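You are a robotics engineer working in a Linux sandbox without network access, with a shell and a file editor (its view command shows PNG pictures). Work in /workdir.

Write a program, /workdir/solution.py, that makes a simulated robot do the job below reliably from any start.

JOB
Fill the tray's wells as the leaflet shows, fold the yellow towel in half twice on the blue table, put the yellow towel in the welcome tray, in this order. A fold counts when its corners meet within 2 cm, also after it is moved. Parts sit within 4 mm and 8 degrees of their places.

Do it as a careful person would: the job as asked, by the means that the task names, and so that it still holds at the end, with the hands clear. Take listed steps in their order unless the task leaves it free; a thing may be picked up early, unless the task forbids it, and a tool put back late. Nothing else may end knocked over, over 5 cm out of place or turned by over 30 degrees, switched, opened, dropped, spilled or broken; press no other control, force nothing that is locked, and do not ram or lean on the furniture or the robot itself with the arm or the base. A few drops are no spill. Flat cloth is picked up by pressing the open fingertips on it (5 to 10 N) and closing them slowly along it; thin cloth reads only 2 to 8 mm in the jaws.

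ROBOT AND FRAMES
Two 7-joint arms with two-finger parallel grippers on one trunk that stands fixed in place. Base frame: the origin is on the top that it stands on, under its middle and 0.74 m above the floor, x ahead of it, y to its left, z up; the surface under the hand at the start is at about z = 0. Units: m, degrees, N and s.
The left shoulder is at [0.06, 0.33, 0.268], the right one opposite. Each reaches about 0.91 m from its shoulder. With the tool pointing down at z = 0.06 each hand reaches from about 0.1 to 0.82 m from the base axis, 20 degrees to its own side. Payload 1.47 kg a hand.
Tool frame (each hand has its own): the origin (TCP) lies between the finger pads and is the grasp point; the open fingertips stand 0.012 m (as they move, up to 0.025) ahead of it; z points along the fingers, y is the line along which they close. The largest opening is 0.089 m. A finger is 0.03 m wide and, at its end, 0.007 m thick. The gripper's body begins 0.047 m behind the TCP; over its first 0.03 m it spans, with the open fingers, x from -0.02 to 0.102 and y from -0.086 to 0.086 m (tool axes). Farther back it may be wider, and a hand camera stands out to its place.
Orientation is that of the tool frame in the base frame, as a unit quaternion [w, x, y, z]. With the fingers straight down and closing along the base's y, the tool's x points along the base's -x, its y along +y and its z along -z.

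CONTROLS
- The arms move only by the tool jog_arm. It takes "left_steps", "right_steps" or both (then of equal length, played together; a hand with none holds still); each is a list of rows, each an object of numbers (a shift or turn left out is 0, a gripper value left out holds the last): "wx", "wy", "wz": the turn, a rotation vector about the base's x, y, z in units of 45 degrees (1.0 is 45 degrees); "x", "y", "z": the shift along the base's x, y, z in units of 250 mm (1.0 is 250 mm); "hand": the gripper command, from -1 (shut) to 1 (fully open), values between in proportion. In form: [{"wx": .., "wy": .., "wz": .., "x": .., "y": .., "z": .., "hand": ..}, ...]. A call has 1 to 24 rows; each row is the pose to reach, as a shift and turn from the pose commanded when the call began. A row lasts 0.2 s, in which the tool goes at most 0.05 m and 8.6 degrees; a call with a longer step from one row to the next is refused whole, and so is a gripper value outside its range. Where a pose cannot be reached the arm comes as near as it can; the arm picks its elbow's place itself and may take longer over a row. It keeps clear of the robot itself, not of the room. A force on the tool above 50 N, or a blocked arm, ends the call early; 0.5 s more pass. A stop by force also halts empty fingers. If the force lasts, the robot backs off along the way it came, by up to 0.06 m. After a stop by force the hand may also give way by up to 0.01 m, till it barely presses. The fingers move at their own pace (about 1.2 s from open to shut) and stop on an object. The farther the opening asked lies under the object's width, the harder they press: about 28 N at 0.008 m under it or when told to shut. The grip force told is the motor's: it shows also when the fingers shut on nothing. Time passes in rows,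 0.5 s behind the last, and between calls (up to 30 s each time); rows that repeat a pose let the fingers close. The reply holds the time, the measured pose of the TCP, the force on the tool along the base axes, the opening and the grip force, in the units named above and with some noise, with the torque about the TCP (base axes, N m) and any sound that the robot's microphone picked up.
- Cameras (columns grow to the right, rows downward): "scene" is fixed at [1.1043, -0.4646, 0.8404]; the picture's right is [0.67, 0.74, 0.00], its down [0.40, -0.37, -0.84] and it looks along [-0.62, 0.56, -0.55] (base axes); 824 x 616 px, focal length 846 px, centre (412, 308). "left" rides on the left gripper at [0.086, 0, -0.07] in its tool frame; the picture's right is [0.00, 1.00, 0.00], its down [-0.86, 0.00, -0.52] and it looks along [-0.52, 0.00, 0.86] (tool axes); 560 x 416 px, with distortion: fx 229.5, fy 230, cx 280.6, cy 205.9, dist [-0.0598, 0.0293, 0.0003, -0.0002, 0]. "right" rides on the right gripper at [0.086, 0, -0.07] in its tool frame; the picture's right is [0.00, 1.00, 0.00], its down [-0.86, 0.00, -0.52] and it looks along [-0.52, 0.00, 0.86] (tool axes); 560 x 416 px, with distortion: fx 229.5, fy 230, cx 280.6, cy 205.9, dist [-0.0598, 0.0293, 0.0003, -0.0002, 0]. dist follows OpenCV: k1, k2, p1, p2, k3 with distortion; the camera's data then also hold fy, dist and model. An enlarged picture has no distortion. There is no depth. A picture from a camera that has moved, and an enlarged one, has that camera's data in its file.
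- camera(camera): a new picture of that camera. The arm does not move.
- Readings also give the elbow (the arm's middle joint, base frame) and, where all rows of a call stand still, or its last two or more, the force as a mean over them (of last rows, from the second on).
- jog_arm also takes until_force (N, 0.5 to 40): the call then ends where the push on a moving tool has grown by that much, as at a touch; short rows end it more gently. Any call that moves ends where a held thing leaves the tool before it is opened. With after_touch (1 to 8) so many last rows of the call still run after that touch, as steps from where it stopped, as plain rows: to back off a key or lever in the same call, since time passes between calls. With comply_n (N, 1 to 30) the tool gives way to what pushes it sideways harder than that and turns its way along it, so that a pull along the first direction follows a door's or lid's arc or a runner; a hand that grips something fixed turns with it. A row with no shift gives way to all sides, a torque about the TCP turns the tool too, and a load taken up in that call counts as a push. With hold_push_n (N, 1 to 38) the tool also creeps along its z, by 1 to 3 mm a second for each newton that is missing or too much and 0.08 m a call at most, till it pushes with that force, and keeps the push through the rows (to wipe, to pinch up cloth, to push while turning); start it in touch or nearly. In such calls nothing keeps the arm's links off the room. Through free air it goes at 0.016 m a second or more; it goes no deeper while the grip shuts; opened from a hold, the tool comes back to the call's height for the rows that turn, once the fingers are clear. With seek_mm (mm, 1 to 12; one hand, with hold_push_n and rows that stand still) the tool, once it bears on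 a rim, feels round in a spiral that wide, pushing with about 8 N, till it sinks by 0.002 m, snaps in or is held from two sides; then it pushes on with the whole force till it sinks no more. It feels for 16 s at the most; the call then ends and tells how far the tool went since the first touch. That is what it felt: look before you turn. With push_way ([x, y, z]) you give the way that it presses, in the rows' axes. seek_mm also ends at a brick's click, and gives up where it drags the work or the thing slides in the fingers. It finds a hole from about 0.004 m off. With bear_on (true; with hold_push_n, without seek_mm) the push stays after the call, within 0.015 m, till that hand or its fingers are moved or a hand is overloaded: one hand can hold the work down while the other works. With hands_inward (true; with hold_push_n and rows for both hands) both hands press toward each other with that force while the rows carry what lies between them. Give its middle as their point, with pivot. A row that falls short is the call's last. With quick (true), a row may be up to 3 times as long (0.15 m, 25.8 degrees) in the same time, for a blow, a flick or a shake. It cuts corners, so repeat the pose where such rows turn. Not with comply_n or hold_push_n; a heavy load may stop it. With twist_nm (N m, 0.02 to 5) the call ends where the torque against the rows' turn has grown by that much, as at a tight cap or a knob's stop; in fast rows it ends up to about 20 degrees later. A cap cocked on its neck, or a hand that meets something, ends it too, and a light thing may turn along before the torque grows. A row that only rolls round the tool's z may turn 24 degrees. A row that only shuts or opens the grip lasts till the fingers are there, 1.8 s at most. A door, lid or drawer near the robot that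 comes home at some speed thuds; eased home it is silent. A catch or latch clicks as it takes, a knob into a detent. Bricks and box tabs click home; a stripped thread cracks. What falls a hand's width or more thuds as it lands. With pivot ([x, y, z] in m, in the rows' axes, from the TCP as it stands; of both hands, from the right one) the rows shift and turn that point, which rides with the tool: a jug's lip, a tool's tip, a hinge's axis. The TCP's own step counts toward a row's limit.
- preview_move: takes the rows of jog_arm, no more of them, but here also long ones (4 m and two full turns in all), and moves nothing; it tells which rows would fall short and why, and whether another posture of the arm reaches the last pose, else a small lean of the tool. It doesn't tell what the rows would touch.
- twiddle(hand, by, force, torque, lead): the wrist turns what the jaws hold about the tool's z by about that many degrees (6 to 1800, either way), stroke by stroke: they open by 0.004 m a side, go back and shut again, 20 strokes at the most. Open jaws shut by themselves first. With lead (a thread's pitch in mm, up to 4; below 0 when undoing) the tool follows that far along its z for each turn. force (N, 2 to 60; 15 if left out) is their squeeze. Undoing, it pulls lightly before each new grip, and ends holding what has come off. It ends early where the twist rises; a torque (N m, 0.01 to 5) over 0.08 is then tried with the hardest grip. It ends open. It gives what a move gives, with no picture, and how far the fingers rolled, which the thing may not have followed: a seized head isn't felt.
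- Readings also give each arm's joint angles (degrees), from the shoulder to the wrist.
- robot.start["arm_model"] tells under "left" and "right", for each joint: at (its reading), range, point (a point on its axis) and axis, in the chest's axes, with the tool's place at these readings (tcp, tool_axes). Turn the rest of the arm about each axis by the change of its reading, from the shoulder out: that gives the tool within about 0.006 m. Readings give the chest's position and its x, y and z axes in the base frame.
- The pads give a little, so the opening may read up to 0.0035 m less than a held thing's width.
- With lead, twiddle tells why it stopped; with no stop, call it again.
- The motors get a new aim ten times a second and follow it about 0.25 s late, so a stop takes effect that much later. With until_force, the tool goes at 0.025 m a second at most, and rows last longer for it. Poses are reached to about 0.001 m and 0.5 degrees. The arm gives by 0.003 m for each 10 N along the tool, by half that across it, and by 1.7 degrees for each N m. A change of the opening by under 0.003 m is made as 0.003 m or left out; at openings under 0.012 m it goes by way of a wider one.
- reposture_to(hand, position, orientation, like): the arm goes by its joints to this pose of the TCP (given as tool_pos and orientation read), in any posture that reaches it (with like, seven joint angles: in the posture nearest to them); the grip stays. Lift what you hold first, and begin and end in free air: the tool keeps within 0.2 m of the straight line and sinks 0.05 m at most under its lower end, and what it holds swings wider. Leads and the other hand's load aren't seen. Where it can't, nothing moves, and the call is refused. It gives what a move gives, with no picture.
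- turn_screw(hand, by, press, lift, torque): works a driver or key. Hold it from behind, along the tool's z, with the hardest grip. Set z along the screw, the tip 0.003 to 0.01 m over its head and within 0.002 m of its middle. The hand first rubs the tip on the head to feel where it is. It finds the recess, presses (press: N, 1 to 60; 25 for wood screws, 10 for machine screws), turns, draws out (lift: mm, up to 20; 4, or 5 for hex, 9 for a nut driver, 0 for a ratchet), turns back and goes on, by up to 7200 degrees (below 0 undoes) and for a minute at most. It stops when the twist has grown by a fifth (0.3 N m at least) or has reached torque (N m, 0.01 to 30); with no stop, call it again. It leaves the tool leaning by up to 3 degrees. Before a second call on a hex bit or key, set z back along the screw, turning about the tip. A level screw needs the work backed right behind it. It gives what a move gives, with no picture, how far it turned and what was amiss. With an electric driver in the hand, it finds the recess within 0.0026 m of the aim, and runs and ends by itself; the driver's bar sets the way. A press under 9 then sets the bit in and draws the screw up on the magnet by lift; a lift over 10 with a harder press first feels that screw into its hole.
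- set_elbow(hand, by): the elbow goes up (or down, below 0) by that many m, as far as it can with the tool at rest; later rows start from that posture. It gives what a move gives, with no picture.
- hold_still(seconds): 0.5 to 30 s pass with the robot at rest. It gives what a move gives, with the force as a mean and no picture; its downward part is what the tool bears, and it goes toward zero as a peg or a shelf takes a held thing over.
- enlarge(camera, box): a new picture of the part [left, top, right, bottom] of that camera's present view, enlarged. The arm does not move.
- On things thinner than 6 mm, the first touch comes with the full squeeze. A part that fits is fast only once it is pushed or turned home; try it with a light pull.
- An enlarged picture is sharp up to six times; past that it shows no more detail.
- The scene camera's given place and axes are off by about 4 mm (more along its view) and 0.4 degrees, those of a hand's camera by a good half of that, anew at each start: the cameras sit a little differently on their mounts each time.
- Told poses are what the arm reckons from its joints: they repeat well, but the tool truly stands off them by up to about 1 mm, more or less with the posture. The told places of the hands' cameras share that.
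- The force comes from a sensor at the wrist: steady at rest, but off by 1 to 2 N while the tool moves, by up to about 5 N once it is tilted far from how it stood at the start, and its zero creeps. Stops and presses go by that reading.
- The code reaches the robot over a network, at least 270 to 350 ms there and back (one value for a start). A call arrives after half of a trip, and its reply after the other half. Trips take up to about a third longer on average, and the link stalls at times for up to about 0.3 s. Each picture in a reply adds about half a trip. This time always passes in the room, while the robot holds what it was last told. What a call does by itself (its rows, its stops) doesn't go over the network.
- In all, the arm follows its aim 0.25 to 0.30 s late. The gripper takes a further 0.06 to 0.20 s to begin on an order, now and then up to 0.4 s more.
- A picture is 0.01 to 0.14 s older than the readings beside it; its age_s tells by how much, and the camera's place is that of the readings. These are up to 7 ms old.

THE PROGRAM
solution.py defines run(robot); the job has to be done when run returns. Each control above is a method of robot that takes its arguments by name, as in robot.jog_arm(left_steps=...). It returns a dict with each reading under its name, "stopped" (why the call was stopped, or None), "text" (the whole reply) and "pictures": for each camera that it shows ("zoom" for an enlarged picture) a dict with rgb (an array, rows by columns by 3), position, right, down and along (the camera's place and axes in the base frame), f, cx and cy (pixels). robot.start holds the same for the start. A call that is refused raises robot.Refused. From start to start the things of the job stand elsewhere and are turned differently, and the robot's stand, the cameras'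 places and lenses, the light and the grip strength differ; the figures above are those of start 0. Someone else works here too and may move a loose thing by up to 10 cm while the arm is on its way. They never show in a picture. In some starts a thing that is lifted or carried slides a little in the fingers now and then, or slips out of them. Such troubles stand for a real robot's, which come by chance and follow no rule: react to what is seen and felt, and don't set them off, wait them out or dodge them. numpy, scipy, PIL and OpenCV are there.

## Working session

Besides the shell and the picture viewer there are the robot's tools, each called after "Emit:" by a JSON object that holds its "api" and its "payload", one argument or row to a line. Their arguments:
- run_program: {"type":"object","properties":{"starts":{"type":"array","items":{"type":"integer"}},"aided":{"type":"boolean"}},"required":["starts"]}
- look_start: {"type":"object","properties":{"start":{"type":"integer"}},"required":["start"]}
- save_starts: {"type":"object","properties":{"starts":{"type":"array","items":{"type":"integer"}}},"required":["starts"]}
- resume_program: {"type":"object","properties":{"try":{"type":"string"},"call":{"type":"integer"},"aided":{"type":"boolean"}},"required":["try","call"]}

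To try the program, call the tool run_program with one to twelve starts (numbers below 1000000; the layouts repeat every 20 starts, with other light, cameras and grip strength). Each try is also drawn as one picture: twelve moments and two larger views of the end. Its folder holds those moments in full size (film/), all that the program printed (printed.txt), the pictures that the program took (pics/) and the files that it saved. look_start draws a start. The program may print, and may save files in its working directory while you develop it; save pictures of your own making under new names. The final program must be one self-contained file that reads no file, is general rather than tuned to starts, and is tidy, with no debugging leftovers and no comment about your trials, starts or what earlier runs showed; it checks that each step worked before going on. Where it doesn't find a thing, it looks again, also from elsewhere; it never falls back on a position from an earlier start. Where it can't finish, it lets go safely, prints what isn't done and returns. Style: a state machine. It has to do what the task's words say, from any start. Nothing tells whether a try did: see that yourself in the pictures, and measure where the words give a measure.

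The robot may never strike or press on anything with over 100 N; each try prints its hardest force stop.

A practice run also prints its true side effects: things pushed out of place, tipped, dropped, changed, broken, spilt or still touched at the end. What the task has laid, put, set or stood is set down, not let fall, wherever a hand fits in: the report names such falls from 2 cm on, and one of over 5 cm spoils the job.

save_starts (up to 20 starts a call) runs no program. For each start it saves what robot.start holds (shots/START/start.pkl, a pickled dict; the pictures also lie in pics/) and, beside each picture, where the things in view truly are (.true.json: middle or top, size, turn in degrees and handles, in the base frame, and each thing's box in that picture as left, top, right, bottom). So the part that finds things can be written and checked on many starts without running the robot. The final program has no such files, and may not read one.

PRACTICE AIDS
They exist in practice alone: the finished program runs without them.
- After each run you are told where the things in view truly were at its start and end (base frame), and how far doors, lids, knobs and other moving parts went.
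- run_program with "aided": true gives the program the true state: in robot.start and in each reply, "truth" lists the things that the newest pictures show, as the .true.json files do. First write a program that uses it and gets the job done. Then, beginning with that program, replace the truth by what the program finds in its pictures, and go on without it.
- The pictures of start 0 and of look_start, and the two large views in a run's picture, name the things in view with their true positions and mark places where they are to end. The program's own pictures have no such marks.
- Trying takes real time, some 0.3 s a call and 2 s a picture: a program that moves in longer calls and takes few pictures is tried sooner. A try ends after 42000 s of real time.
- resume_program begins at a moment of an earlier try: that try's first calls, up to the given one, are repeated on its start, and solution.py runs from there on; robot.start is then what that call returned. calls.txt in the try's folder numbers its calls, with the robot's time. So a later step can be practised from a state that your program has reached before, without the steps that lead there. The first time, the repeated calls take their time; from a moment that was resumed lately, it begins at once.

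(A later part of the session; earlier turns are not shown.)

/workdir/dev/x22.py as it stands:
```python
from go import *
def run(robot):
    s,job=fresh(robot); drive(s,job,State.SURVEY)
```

```bash
cd /workdir/dev; wc -l p*.py go.py dbg.py x22.py x25.py; cat p7_towel.py
```

```text
   483 p1_motion.py
   144 p2_view.py
    95 p3_things.py
   154 p3b_fit.py
   202 p3c_find.py
   137 p4_plan.py
   187 p5_outline.py
   519 p6_parts.py
   469 p7_towel.py
    41 go.py
    53 dbg.py
     3 x22.py
    29 x25.py
  2516 total
from p6_parts import *
TUNE = dict(stagger=0.008, landing=0.026, off=0.0, lean=0.0, drag=0.0)
#<
# ----------------------------------------------------------------------------
# Taking hold of cloth
# ----------------------------------------------------------------------------

HOLDS_CLOTH = 0.0015         # the least opening that cloth leaves in the jaws
ONE_LAYER = 0.0082           # the most that a single layer leaves

# The inner fingertip stays on the anchor while the outer one comes `inward` and rolls the cloth up against it.
# R: the tool's orientation; opening, closed: before and after; step: how much higher the inner fingertip stands
Pinch = namedtuple("Pinch", "anchor inward R opening closed step")


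def pinch_pose(pinch, opening, height, lean=0.0):
    """The tool's pose with the inner fingertip at this height over the anchor; it leans its fingers inward."""
    lean += np.degrees(np.arctan2(pinch.step, max(opening, 0.03)))
    R = turn(lean * np.cross(at(pinch.inward, 0.0), UP)) @ pinch.R
    inner = np.sign(R[:2, 1] @ pinch.inward)
    return Pose(at(pinch.anchor, height) - R @ [0.0, inner * opening / 2, tip_reach(opening)], R)


def pinch_path(pinch, then=()):
    hover = pinch_pose(pinch, pinch.opening, 0.08)
    return [hover] + polyline([hover, pinch_pose(pinch, pinch.opening, 0.005), pinch_pose(pinch, pinch.closed, 0.005), *then])


def forward_of(along):
    """The direction square to this one that points away from the robot."""
    return left_of(along) * -np.sign(along[1])


def corner_pinch(outline, tip, inward, pitch, opening=0.045):
    spot = outline.pinch_spot(tip, inward, opening)
    return Pinch(spot + opening / 2 * inward, inward, downward(heading(forward_of(inward)), pitch), opening, 0.005, 0.0)


class ClothHands:
    """Pinching cloth up from the table and laying it down again."""

    def __init__(self, body):
        self.body = body

    def holding(self):
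        return [hand for hand in HANDS if HOLDS_CLOTH <= self.body.opening(hand) < 0.028]

    def check(self, hands):
        for hand in hands:
            if hand not in self.holding():
                raise Setback(f"the {hand} hand has lost the towel")

    def touch(self, pinches, force):
        for hand in pinches:
            here = self.body.pose(hand)
            self.body.move({hand: Pose(at(here.p, 0.008), here.R)}, step=0.005, until_force=force)

    def stroke(self, pinches, shares, depth=0.0, **options):
        """Takes the jaws through these shares of their stroke, with the inner fingertips at rest."""
        steps = {}
        for hand, pinch in pinches.items():
            openings = pinch.closed + np.array(shares) * (pinch.opening - pinch.closed)
            rows = self.body.rows(hand, [pinch_pose(pinch, opening, -depth) for opening in openings],
                                  here=pinch_pose(pinch, openings[0], 0.0))
            if "hold_push_n" in options:
                openings = np.array(shares) * pinch.opening
                rows = [{**row, "z": 0.7 * row["z"]} for row in rows]
            steps[hand + "_steps"] = [{**row, "hand": self.body.grip_value(opening)} for row, opening in zip(rows, openings)]
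        stopped = self.body.call("jog_arm", **steps, **options)["stopped"]
        if stopped:
            raise Setback(stopped.split(";")[0])

    def take(self, pinches, free_down_to=0.035):
        """Presses the open fingertips on the cloth and closes them along it."""
        self.body.move({hand: pinch_pose(pinch, pinch.opening, free_down_to) for hand, pinch in pinches.items()})
        self.touch(pinches, 5)
        rows = 1 + round(max(pinch.opening for pinch in pinches.values()) / 0.012)
        self.stroke(pinches, [1.0, *np.linspace(1.0, 0.0, rows), 0.0, 0.0], hold_push_n=8)

    def unroll(self, pinches):
        """Presses the fingertips on the cloth and opens them along it, which draws a pleat flat."""
        self.touch(pinches, 3)
        self.stroke(pinches, np.linspace(0.0, 1.0, 7), depth=0.0015)

    def smooth(self, pinches):
        self.body.move({hand: pinch_pose(pinch, pinch.closed, 0.04) for hand, pinch in pinches.items()},
                       max(pinch.closed for pinch in pinches.values()))
        self.unroll(pinches)

    def follow(self, stations):
        """Carries the cloth through these poses, both hands in step if there are two."""
        self.body.jog({hand: [station[hand] for station in stations] for hand in stations[0]}, step=0.04)
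        self.check(stations[0])

    def rise(self, hands, shift):
        self.body.move({hand: self.body.shifted(hand, shift) for hand in hands})


# ----------------------------------------------------------------------------
# States: the towel
# ----------------------------------------------------------------------------

# (x, z, pitch) of both hands: from hanging in front of the table, back over its edge and down
HANGING = (0.53, 0.34, 0.0)
HALF_LAID = [(0.53, 0.28, 0.0), (0.45, 0.23, 0.0), (0.36, 0.17, -6.0), (0.29, 0.13, -10.0)]
LAID = [(0.27, 0.12, -14.0), (0.215, 0.045, -20.0)]
SCOOP = 0.069                # how far from the packet's open end the inner fingertip stands
CARRY_HEIGHT = 0.37          # the packet hangs clear of the parts from here


def over_corner(corner, ahead):
    return Pose(at(corner - 0.015 * ahead, 0.11), downward(heading(ahead)))


class TowelStates:
    """The states that spread the towel, fold it twice and put it into the tray."""

    def __init__(self, body, scene):
        self.body, self.scene = body, scene
        self.cloth = ClothHands(body)
        self.outline = None
        self.choice = None       # the corners to take and the hands' pitches there
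        self.areas = []          # how much of the table the towel covered after each spreading
        self.ends = None         # the front corners (left, right) of the folded towel
        self.packet = None       # the twice folded towel
        self.tries = Counter()

    @property
    def centre(self):
        """The y about which the towel is worked, clear of the tray."""
        corners = placed(self.scene.tray, [at(TRAY_HALF * signs, 0.0) for signs in itertools.product((-1, 1), repeat=2)])
        return float(np.clip(corners[:, 1].min() - 0.36, -0.06, 0.0))

    def abreast(self, half_span, x, z, pitch):
        return {hand: lookout(self.centre + SIDE[hand] * half_span, x, z, pitch=pitch) for hand in HANDS}

    def go_both(self, plans, opening):
        self.body.side_by_side = True
        self.body.travel(plans, opening)

    def overview(self):
        self.go_both({hand: [pose] for hand, pose in self.abreast(0.17, 0.45, 0.33, -15.0).items()}, 0.045)
        self.outline = Outline([self.scene.look(hand) for hand in HANDS])
        return self.outline

    def close_up(self, hand, spot, level=0.004):
        return Outline([self.scene.look(hand)], around(spot), level)

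    def view_towel(self):
        """Decides from the towel's outline how to go on with it."""
        self.tries["view"] += 1
        if self.tries["view"] > 30:
            raise GiveUp("the towel could not be folded")
        outline = self.overview()
        if outline.area < 0.008:
            view = self.scene.look_from("left", PARKED["left"])
            self.outline = outline = Outline([view] if view else [])
            if outline.area < 0.008:
                raise GiveUp("the towel is not on the table")
        self.areas.append(outline.area)
        stuck = len(self.areas) > 3 and max(self.areas[-3:]) < max(self.areas[:-3]) + 0.005
        if stuck and len(self.areas) > 6:
            self.areas = []
            return State.DRAW_OUT
        options = []
        for left, right, long_hem in hanging_pairs(outline)[:6]:
            along = unit(left.p - right.p)
            pitches = {hand: self.pitch_for(hand, tip.p, -SIDE[hand] * along) for hand, tip in zip(HANDS, (left, right))}
            if None not in pitches.values():
                options.append(({"left": left.p, "right": right.p}, pitches, long_hem))
                if len(options) > stuck or long_hem:
                    break
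        if not options:
            return State.DRAW_OUT
        *self.choice, long_hem = options[-1]
        return State.FIRST_FOLD if long_hem else State.SPREAD

    def pitch_for(self, hand, tip, inward):
        for pitch in (0.0, -15.0, 15.0):
            pinch = corner_pinch(self.outline, tip, inward, pitch)
            if self.body.can_do(hand, pinch_path(pinch, [pinch_pose(pinch, 0.005, 0.1)])):
                return pitch
        return None

    def take_corners(self, tips, pitches, inwards, one_layer):
        """Pinches the towel at these tips. Returns the pinches, or None if it does not lie as it did."""
        body = self.body
        pinches = {hand: corner_pinch(self.outline, tips[hand], inwards[hand], pitches[hand]) for hand in tips}
        self.go_both({hand: pinch_path(pinch) for hand, pinch in pinches.items()}, 0.045)
        todo, openings = list(tips), dict.fromkeys(tips, 0.045)
        for _ in range(3):
            for hand in todo:
                near = self.close_up(hand, tips[hand])
                corner = near.corner_near(tips[hand], 0.03)
                if not near.real.any() or np.linalg.norm(near.points[near.real] - tips[hand], axis=1).min() > 0.02:
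                    return None
                pinches[hand] = corner_pinch(near, corner.p if corner else tips[hand], inwards[hand], pitches[hand], openings[hand])
            self.cloth.take({hand: pinches[hand] for hand in todo})
            doubled = [hand for hand in todo if one_layer and body.opening(hand) > ONE_LAYER and openings[hand] > 0.035]
            todo = [hand for hand in todo if hand not in self.cloth.holding() or hand in doubled]
            if not todo:
                return pinches
            for hand in todo:
                openings[hand] += -0.008 if hand in doubled else 0.007
                if hand in doubled:
                    self.cloth.unroll({hand: pinches[hand]})
                body.grip([hand], openings[hand])
            body.move({hand: pinch_path(pinches[hand])[0] for hand in todo})
        raise Setback("the towel's corner could not be pinched")

    def hang_out(self, one_layer):
        """Takes the chosen corners and hangs the towel out taut. Returns the pinches and half the hands' span."""
        body = self.body
        tips, pitches = self.choice
        along = unit(tips["left"] - tips["right"])
        pinches = self.take_corners(tips, pitches, {hand: -SIDE[hand] * along for hand in HANDS}, one_layer)
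        if pinches is None:
            raise Setback("the towel has been moved")
        half = max(0.1, apart(body.pose("left"), body.pose("right")) / 2 - 0.005)
        self.cloth.follow([{hand: body.shifted(hand, 0.07 * UP) for hand in HANDS},
                           self.abreast(half, 0.45, 0.3, 0.0), self.abreast(half, *HANGING)])
        body.move(self.abreast(0.3, *HANGING), until_force=2)
        half = apart(body.pose("left"), body.pose("right")) / 2 - 0.002
        self.cloth.check(HANDS)
        return pinches, half

    def lay_back(self, half, stations):
        self.cloth.follow([self.abreast(min(half, 0.23) if x < 0.3 else half, x, z, pitch) for x, z, pitch in stations])
        self.body.grip(HANDS, 0.05)
        self.cloth.rise(HANDS, [-0.01, 0.0, 0.08])
        return State.VIEW_TOWEL

    def spread_towel(self):
        _, half = self.hang_out(one_layer=False)
        return self.lay_back(half, HALF_LAID[:-1] + LAID)

    def draw_towel_out(self):
        """Lifts the towel by one tip, so that it falls open, and draws it out along the table."""
        outline = self.outline
        tips = [corner.p for corner in sorted(outline.corners, key=lambda corner: -corner.quality)]
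        tips += [outline.points[(outline.points @ way).argmax()] for way in direction(np.arange(0.0, 360.0, 45.0)).T]
        self.tries["draw"] += 1
        self.body.side_by_side = False
        for tip in np.roll(tips, 1 - self.tries["draw"], 0):
            hand = "left" if tip[1] > outline.middle[1] else "right"
            inward = unit(outline.middle - tip + [0.0, 1e-6])
            self.scene.park(OTHER[hand])
            pitch = self.pitch_for(hand, tip, inward)
            if pitch is not None:
                if self.take_corners({hand: tip}, {hand: pitch}, {hand: inward}, one_layer=True) is None:
                    break
                self.trail(hand)
                break
        return State.VIEW_TOWEL

    def trail(self, hand):
        """Lifts what one hand holds high over the table's middle and lays it down toward that hand's side."""
        here = self.body.pose(hand)
        stations = [(-0.14, 0.36), (-0.14, 0.46), (-0.08, 0.34), (0.06, 0.2), (0.25, 0.06)]
        path = [Pose(at(here.p, max(here.p[2], 0.2)), here.R)]
        path += [lookout(self.centre + SIDE[hand] * y, 0.36, z, pitch=0.0) for y, z in stations]
        self.cloth.follow([{hand: pose} for pose in path])
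        self.body.grip([hand], 0.05)
        self.cloth.rise([hand], 0.1 * UP)

    def make_first_fold(self):
        """Lays the hanging towel's lower half on the table and the held hem on the lower one."""
        pinches, half = self.hang_out(one_layer=True)
        self.cloth.follow([self.abreast(half, *station) for station in HALF_LAID + [(0.35, 0.115, 10.0)]])
        lower = {}
        for hand in HANDS:
            expected = np.array([0.45, self.centre + SIDE[hand] * TOWEL_LENGTH / 2])
            lower[hand] = self.close_up(hand, expected, 0.003).corner_near(expected, 0.07)
        if None in lower.values() or min(corner.quality for corner in lower.values()) < 0.2:
            return self.lay_back(half, LAID)
        chord = lower["left"].p - lower["right"].p
        along, middle = unit(chord), (lower["left"].p + lower["right"].p) / 2
        if abs(np.linalg.norm(chord) - TOWEL_LENGTH) > 0.03 or abs(along[0]) > 0.1:
            return self.lay_back(half, LAID)

        ahead = forward_of(along)
        R = downward(heading(ahead))
        middle = middle + TUNE["stagger"] * along
        self.cloth.follow([{hand: Pose(at(middle - back * ahead + SIDE[hand] * half * along, z), R) for hand in HANDS}
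                           for back, z in ((0.08, 0.1), (0.04, 0.07), (0.018, 0.042))])
        laid = {hand: Pinch(middle - 0.018 * ahead + SIDE[hand] * (half - 0.0025) * along, -SIDE[hand] * along, R, 0.055, 0.005, 0.0)
                for hand in HANDS}
        self.cloth.unroll(laid)
        self.cloth.rise(HANDS, 0.03 * UP)
        self.cloth.smooth({hand: pinch._replace(anchor=pinch.anchor + 0.008 * pinch.inward, opening=0.06, closed=0.025)
                           for hand, pinch in laid.items()})
        self.cloth.rise(HANDS, 0.08 * UP)
        self.areas = []
        return State.CHECK_STRIP

    def check_strip(self):
        """Measures the once folded towel and finds the front corners of its ends."""
        strip = rectangle_of(self.overview())
        print(f"strip: {strip.length:.3f} by {strip.width:.3f}, fill {strip.fill:.2f}")
        if not strip.measures(TOWEL_LENGTH, TOWEL_WIDTH / 2):
            return State.VIEW_TOWEL
        ahead = forward_of(strip.along)
        self.ends = {hand: strip.corner(SIDE[hand] * strip.along, ahead) for hand in HANDS}
        self.go_both({hand: [over_corner(end, ahead)] for hand, end in self.ends.items()}, 0.06)
        for hand in HANDS:
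            corner = self.close_up(hand, self.ends[hand], 0.006).corner_near(self.ends[hand], 0.03)
            if corner is None:
                return State.CHECK_STRIP
            self.ends[hand] = corner.p
        return State.SECOND_FOLD

    def make_second_fold(self):
        """Scoops one end of the strip up and turns it over on to the other end."""
        body = self.body
        body.side_by_side = False
        for hand in HANDS:
            pinch, path = self.second_fold_plan(hand)
            if body.can_do(hand, pinch_path(pinch, path)):
                break
        else:
            return State.VIEW_TOWEL
        self.scene.park(OTHER[hand])
        body.travel({hand: pinch_path(pinch, path)}, pinch.opening)
        start = self.ends[OTHER[hand]]
        if self.close_up(hand, start, 0.006).corner_near(start, 0.012) is None:
            return State.CHECK_STRIP
        self.cloth.take({hand: pinch})
        self.cloth.check([hand])
        self.cloth.follow([{hand: pose} for pose in path])
        body.grip([hand], 0.04)
        self.cloth.rise([hand], at(0.07 * pinch.inward, 0.04))
        self.packet = Rectangle(self.ends[hand] - TOWEL_LENGTH / 4 * pinch.inward - TOWEL_WIDTH / 4 * forward_of(pinch.inward),
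                                pinch.inward, TOWEL_LENGTH / 2, TOWEL_WIDTH / 2, 1.0)
        return State.CHECK_PACKET

    def second_fold_plan(self, hand):
        start, end = self.ends[OTHER[hand]], self.ends[hand]
        length, along = np.linalg.norm(end - start), unit(end - start)
        ahead = forward_of(along)
        start, R = start - 0.055 * ahead, downward(heading(ahead))
        stations = [(0.07, 0.08, 10), (0.13, 0.16, 25), (0.52 * length, 0.215, 40), (0.72 * length, 0.18, 48),
                    (length - TUNE["landing"] - 0.035, 0.11, 48), (length - TUNE["landing"], 0.045, 48)]
        path = [Pose(at(start + way * along, z), turn(lean * np.cross(UP, at(along, 0.0))) @ R) for way, z, lean in stations]
        return Pinch(start + 0.056 * along, along, R, 0.06, 0.011, 0.004), path

    def measure_packet(self, view, level):
        """Finds the twice folded towel near where it was, its axis toward the open end. True if it has its size."""
        found = rectangle_of(Outline([view], around(self.packet.middle, 0.5), level))
        print(f"packet: {found.length:.3f} by {found.width:.3f}, fill {found.fill:.2f}")
        self.packet = found._replace(along=found.along * np.sign(found.along @ self.packet.along))
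        return found.measures(TOWEL_LENGTH / 2, TOWEL_WIDTH / 2)

    def check_packet(self):
        middle = self.packet.middle
        view = self.scene.look_from("left", lookout(middle[1] + 0.03, middle[0] + 0.02, 0.22))
        if view is None or not self.measure_packet(view, 0.012):
            return State.VIEW_TOWEL
        ahead = forward_of(self.packet.along)
        self.scene.look_from("left", over_corner(self.packet.corner(self.packet.along, ahead), ahead))
        return State.STOW

    def laying(self, pinch):
        """How the held packet is laid into the tray: the pinch once it lies, and the way from over the tray; or None."""
        tray, length = self.scene.tray, self.packet.length
        bed, hang = placed(tray, [BED_MIDDLE, 0.0, 0.0])[:2], length - SCOOP
        options = []
        for way in (tray.R[:2, 1], -tray.R[:2, 1]):
            spin = turn([0.0, 0.0, heading(way) - heading(-pinch.inward)])
            line_of_grip = bed + TUNE["off"] * spin[:2, :2] @ forward_of(pinch.inward)
            laid = pinch._replace(anchor=line_of_grip + (hang - length / 2) * way, inward=-way, R=spin @ pinch.R, opening=SCOOP)
            path = [pinch_pose(laid._replace(anchor=line_of_grip + along * way), laid.closed, height, share * TUNE["lean"])
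                    for along, height, share in ((-0.115, CARRY_HEIGHT, 1.0), (-0.115, hang + 0.02, 1.0), (-0.075, hang - 0.02, 1.0),
                                                 (0.0, 0.6 * hang, 0.6), (hang - length / 2, 0.035, 0.0))]
            if self.body.can_do("left", [path[0]] + polyline(path)):
                room = min(hand_room(tool, 0.03, self.scene.pillars(None, False)) for tool in path)
                options.append((room, laid, path))
        return max(options, key=lambda option: option[0])[1:] if options else None

    def scoop_plan(self):
        """How the left hand takes the packet's open end and lifts it, or None."""
        along = self.packet.along
        anchor = self.packet.middle + (self.packet.length / 2 - SCOOP) * along + TUNE["off"] * forward_of(along)
        for facing in (forward_of(along), -forward_of(along)):
            pinch = Pinch(anchor, -along, downward(heading(facing)), SCOOP + 0.006, 0.02, 0.011)
            lift = [pinch_pose(pinch._replace(anchor=anchor - back * along), pinch.closed, z, share * TUNE["lean"])
                    for back, z, share in ((0.03, 0.09, 0.4), (0.12, 0.19, 1.0), (0.17, 0.26, 1.0), (0.17, CARRY_HEIGHT, 1.0))]
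            if self.body.can_do("left", pinch_path(pinch, lift)) and self.laying(pinch):
                return pinch, lift
        return None

    def stow_packet(self):
        """Scoops the packet's open end up, carries it hanging and lays it into the tray."""
        body, scene = self.body, self.scene
        plan = self.scoop_plan()
        if plan is None:
            return State.VIEW_TOWEL
        pinch, lift = plan
        body.travel({"left": pinch_path(pinch, lift)}, pinch.opening)
        end = pinch.anchor - SCOOP * pinch.inward
        near = self.close_up("left", end, 0.012)
        corner = self.packet.corner(self.packet.along, pinch.R[:2, 0])
        if near.corner_near(corner, 0.022) is None:
            return State.CHECK_PACKET
        self.cloth.take({"left": pinch._replace(anchor=near.edge_toward(end, self.packet.along) + SCOOP * pinch.inward)})
        self.cloth.check(["left"])
        self.cloth.follow([{"left": pose} for pose in lift])
        for _ in range(4):
            planned_for, laying = scene.tray, self.laying(pinch)
            if laying is None:
                raise Setback("the left hand cannot lay the towel into the tray")
            laid, path = laying
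            body.travel({"left": [path[0]] + polyline(path)})
            self.cloth.check(["left"])
            if scene.see_tray(scene.look("left")) and apart(scene.tray, planned_for) < 0.015:
                break
        else:
            raise Setback("the tray was not seen under the towel")
        laid, path = self.laying(pinch) or laying
        self.cloth.follow([{"left": pose} for pose in path])
        self.cloth.unroll({"left": laid})
        self.cloth.rise(["left"], 0.11 * UP)
        scene.look("left")
        self.packet = self.packet._replace(middle=placed(scene.tray, [BED_MIDDLE, 0.0, 0.0])[:2], along=-laid.inward)
        return State.CHECK_STOWED

    def check_stowed(self):
        view = self.scene.look_from("left", PARKED["left"])
        self.measure_packet(view, 0.02)
        return State.DONE

    def recover(self):
        """After a setback: what is still held of the towel is laid on the table, and the hands rise."""
        body = self.body
        body.call("hold_still", seconds=0.5)
        high = [hand for hand in self.cloth.holding() if body.pose(hand).p[2] > 0.08]
        if len(high) == 2:
            return self.lay_back(apart(body.pose("left"), body.pose("right")) / 2 - 0.005, HALF_LAID[2:-1] + LAID)
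        free = [hand for hand in HANDS if hand not in high]
        body.grip(free, 0.05)
        low = [hand for hand in free if body.pose(hand).p[2] < 0.12]
        if low:
            self.cloth.rise(low, 0.09 * UP)
        for hand in high:
            body.side_by_side = False
            self.scene.park(OTHER[hand])
            self.trail(hand)
        return State.VIEW_TOWEL


# ----------------------------------------------------------------------------
# The state machine
# ----------------------------------------------------------------------------

class Job:
    def __init__(self, robot, start):
        self.body = Body(robot)
        self.scene = Scene(self.body, start)
        self.parts = PartStates(self.body, self.scene)
        self.towel = TowelStates(self.body, self.scene)
        self.stage = self.parts

    def step(self, state):
        if state is not State.RECOVER:
            self.stage = self.parts if hasattr(self.parts, state.value) else self.towel
        try:
            return getattr(self.stage, state.value)()
        except Setback as setback:
            print(f"{state.name}: {setback}")
            return State.RECOVER
```

```bash
cd /workdir/dev; cat p5_outline.py
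```

```text
from p4_plan import *
#<
# ----------------------------------------------------------------------------
# The towel's outline
# ----------------------------------------------------------------------------

TOWEL_LENGTH, TOWEL_WIDTH = 0.495, 0.3     # roughly; the folds go by what is measured
WHOLE_TABLE = Grid((0.3, 0.22), (0.56, 1.42), 0.0015)
SPACING = 0.002                            # between the points of an outline

# index: its place in the outline; sides: the two edges' directions away from it; quality: 1 for a crisp right angle
Corner = namedtuple("Corner", "p index sides quality")


def left_of(v):
    return np.stack([-v[..., 1], v[..., 0]], -1)


def fit_line(points):
    """A point of the best line through the points, its direction (first to last) and how far they stray."""
    middle = points.mean(0)
    _, spread, axes = np.linalg.svd(points - middle, full_matrices=False)
    return middle, axes[0] * np.sign(axes[0] @ (points[-1] - points[0]) + 1e-12), spread[1] / np.sqrt(len(points))


def cloth_in(view):
    """For each pixel of a hand's camera, whether it shows the towel, and whether the gripper is in the way."""
    yellow = view.colour("yellow")
    stripe = view.colour("stripe") * cv2.dilate(yellow, disc(22))
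    gripper = cv2.morphologyEx((view.colour("black") > 0.5).astype(np.uint8), cv2.MORPH_OPEN, disc(2))
    gripper = cv2.dilate(gripper, disc(5))
    gripper[-45:] = 1
    return yellow, stripe, gripper.astype(np.float32)


class Outline:
    """The towel as it lies on a level plane: its mask, its outline (anticlockwise) and the corners in that."""

    def __init__(self, views, grid=WHOLE_TABLE, level=0.004):
        self.grid = grid
        spots = grid.points(level)
        cloth, nearest = np.ones(grid.shape), np.full(grid.shape, np.inf)
        self.contrast = np.zeros(grid.shape)     # how sharply the lightness changes, per metre
        for view in views:
            yellow, stripe, gripper = (view.sample(image, spots) for image in cloth_in(view))
            seen = view.sees(spots) & (gripper < 0.5)
            cloth = np.where(seen, np.minimum(cloth, np.maximum(yellow, stripe * (spots[..., 0] < TABLE_FRONT - 0.005))), cloth)
            distance = np.where(seen, np.linalg.norm(spots - view.position, axis=2), np.inf)
            contrast = ndimage.gaussian_gradient_magnitude(view.sample(view.tones, spots)[..., 2], 1.2) / grid.cell
            self.contrast, nearest = np.where(distance < nearest, contrast, self.contrast), np.minimum(distance, nearest)
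        known = np.isfinite(nearest)
        mask = ((cloth > 0.5) & known).astype(np.uint8)
        mask = cv2.morphologyEx(cv2.morphologyEx(mask, cv2.MORPH_CLOSE, disc(2)), cv2.MORPH_OPEN, np.ones((3, 3), np.uint8))
        self.mask = ndimage.binary_fill_holes(largest_blob(mask))
        self.area = self.mask.sum() * grid.cell ** 2
        self.points, self.corners = np.zeros((0, 2)), []
        if self.area > 0.002:
            self.trace(ndimage.binary_erosion(known, iterations=3))

    def trace(self, known):
        contour = max(cv2.findContours(self.mask.astype(np.uint8), cv2.RETR_EXTERNAL, cv2.CHAIN_APPROX_NONE)[0], key=len)
        ring = self.grid.to_xy(ndimage.gaussian_filter1d(contour[::-1, 0].astype(float), 1.0, axis=0, mode="wrap"))
        way = np.concatenate([[0.0], np.cumsum(np.linalg.norm(np.diff(ring, axis=0, append=ring[:1]), axis=1))])
        marks = np.arange(0.0, way[-1], SPACING)
        self.points = np.stack([np.interp(marks, way, np.append(column, column[0])) for column in ring.T], 1)
        self.real = self.grid.read(known, self.points) > 0.5
        ahead, behind = np.roll(self.points, -9, 0) - self.points, self.points - np.roll(self.points, 9, 0)
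        self.bends = np.degrees(np.arctan2((left_of(behind) * ahead).sum(1), (behind * ahead).sum(1)))
        peaks = (self.bends > 40) & (self.bends == ndimage.maximum_filter1d(self.bends, 19, mode="wrap"))
        for index in np.flatnonzero(peaks):
            if self.real.take(range(index - 10, index + 11), mode="wrap").all():
                self.corners.append(self.corner_at(index))

    def corner_at(self, index):
        lines = []
        for sign in (-1, 1):
            some = (index + sign * np.arange(3, 19)) % len(self.points)
            lines.append(fit_line(self.points[some[self.real[some]]]))
        (a, u, stray_a), (b, v, stray_b) = lines
        tip = self.points[index]
        if abs(left_of(u) @ v) < 0.3:
            return Corner(tip, index, (u, v), 0.0)
        crossing = a + u * (left_of(v) @ (b - a)) / (left_of(v) @ u)
        blunt = np.linalg.norm(crossing - tip)
        quality = (band(np.degrees(np.arccos(u @ v)), 76.0, 104.0, 22.0) * ramp(blunt, 0.012, 0.005)
                   * ramp(max(stray_a, stray_b), 0.0025, 0.001))
        return Corner(crossing if blunt < 0.008 else tip, index, (u, v), float(quality))

    @property
    def middle(self):
        return self.grid.to_xy(np.mean(np.nonzero(self.mask), 1)[::-1])

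    def between(self, first, second):
        """The indices of the outline from one corner on to another."""
        return (first.index + np.arange((second.index - first.index) % len(self.points) + 1)) % len(self.points)

    def is_hem(self, first, second):
        """Whether the outline runs smoothly and nearly straight from one corner on to the other."""
        run = self.between(first, second)
        chord = np.linalg.norm(second.p - first.p)
        return len(run) > 40 and len(run) * SPACING < 1.08 * chord and np.abs(self.bends[run[12:-12]]).max() < 25

    def edge_share(self, first, second):
        """For how much of the way between two places an edge shows: the outline, or a hem that lies on top."""
        chord = second - first
        offsets = np.arange(-0.045, 0.0451, 0.0015)
        spots = np.linspace(first, second, 90)[:, None] + offsets[:, None] * left_of(unit(chord))
        on_outline = np.abs(np.gradient(self.grid.read(self.mask, spots), axis=1)) > 0.1
        evidence = np.maximum(on_outline, ramp(self.grid.read(self.contrast, spots), 6.0, 12.0))
        near_chord = np.where(np.abs(offsets) < 0.016, 0.0, -np.inf)
        best = near_chord
        for row in evidence:
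            best = ndimage.maximum_filter1d(best, 3) + row
        return float((best + near_chord).max() / len(evidence))

    def corner_near(self, xy, reach):
        near = [corner for corner in self.corners if np.linalg.norm(corner.p - xy) < reach]
        return min(near, key=lambda corner: np.linalg.norm(corner.p - xy) - 0.02 * corner.quality, default=None)

    def edge_toward(self, xy, way):
        """Where a fingertip that comes in against this direction toward the place first meets the outline."""
        offsets = self.points[self.real] - xy
        offsets = offsets[(np.abs(offsets @ left_of(way)) < 0.016) & (np.abs(offsets @ way) < 0.03)]
        return xy + (offsets @ way).max() * way if len(offsets) else xy

    def covers(self, xy):
        return self.grid.read(self.mask, xy) > 0.5

    def pillars(self):
        """Upright cylinders that cover the towel as a heap."""
        depth = ndimage.distance_transform_edt(self.mask)[::12, ::12] * self.grid.cell
        xy = self.grid.points(0.0)[::12, ::12][depth > 0.015]
        tops = np.minimum(0.012 + depth[depth > 0.015], 0.065)
        return np.column_stack([xy[:, :2], np.full(len(xy), 0.012), tops])

    def pinch_spot(self, tip, along, opening):
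        """The place nearest to a tip where both fingertips, closing along this direction, stand on cloth."""
        across = left_of(along)
        feet = np.array([side * (opening / 2 + out) * along + width * across
                         for side in (-1, 1) for out in (0.0, 0.0095) for width in (-0.018, 0.0, 0.018)])
        spots = Grid(tip, (0.16, 0.16), 0.002, heading(along)).points(0.0)[..., :2].reshape(-1, 2)
        costs = np.linalg.norm(spots - tip, axis=1) + 0.012 * (~self.covers(spots[:, None] + feet)).sum(1)
        return spots[costs.argmin()]


def around(xy, size=0.24):
    return Grid(xy, (size, size), 0.001)


def hanging_pairs(outline):
    """Pairs of corners (left, right) by which the towel should hang out well, the best first.

    Each comes with whether the two are the ends of a long hem.
    """
    options = []
    for left, right in itertools.permutations(outline.corners, 2):
        chord = left.p - right.p
        span, along = np.linalg.norm(chord), unit(chord)
        if span < 0.24 or along[1] < 0.5:
            continue
        forward = -left_of(along)
        behind = (outline.points @ forward).max() - left.p @ forward
        lined_up = ramp(-left.sides[0] @ along, 0.85, 0.97) + ramp(right.sides[1] @ along, 0.85, 0.97)
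        long_hem = (abs(span - TOWEL_LENGTH) < 0.06 and outline.is_hem(right, left)
                    and min(left.quality, right.quality) > 0.25)
        merit = (3.0 * long_hem - 6.0 * abs(span - TOWEL_LENGTH) + 0.5 * (left.quality + right.quality)
                 + 0.3 * lined_up - 3.0 * behind + 0.5 * along[1])
        options.append((merit, left, right, long_hem))
    return [option[1:] for option in sorted(options, key=lambda option: -option[0])]


class Rectangle(namedtuple("Rectangle", "middle along length width fill")):
    """The box round an outline, and the share of it that is cloth."""

    def corner(self, lengthwise, sideways):
        return self.middle + self.length / 2 * lengthwise + self.width / 2 * sideways

    def measures(self, length, width):
        return -0.02 < self.length - length < 0.035 and -0.015 < self.width - width < 0.032 and self.fill > 0.85


def rectangle_of(outline):
    if not len(outline.points):
        return Rectangle(np.zeros(2), direction(90.0), 0.0, 0.0, 0.0)
    (x, y), (a, b), angle = cv2.minAreaRect(outline.points.astype(np.float32) * 1000)
    along = direction(wrap(angle + 90.0 * (b > a) - 90.0, 180.0) + 90.0)
    return Rectangle(np.array([x, y]) / 1000, along, max(a, b) / 1000, min(a, b) / 1000, outline.area * 1e6 / (a * b))
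```

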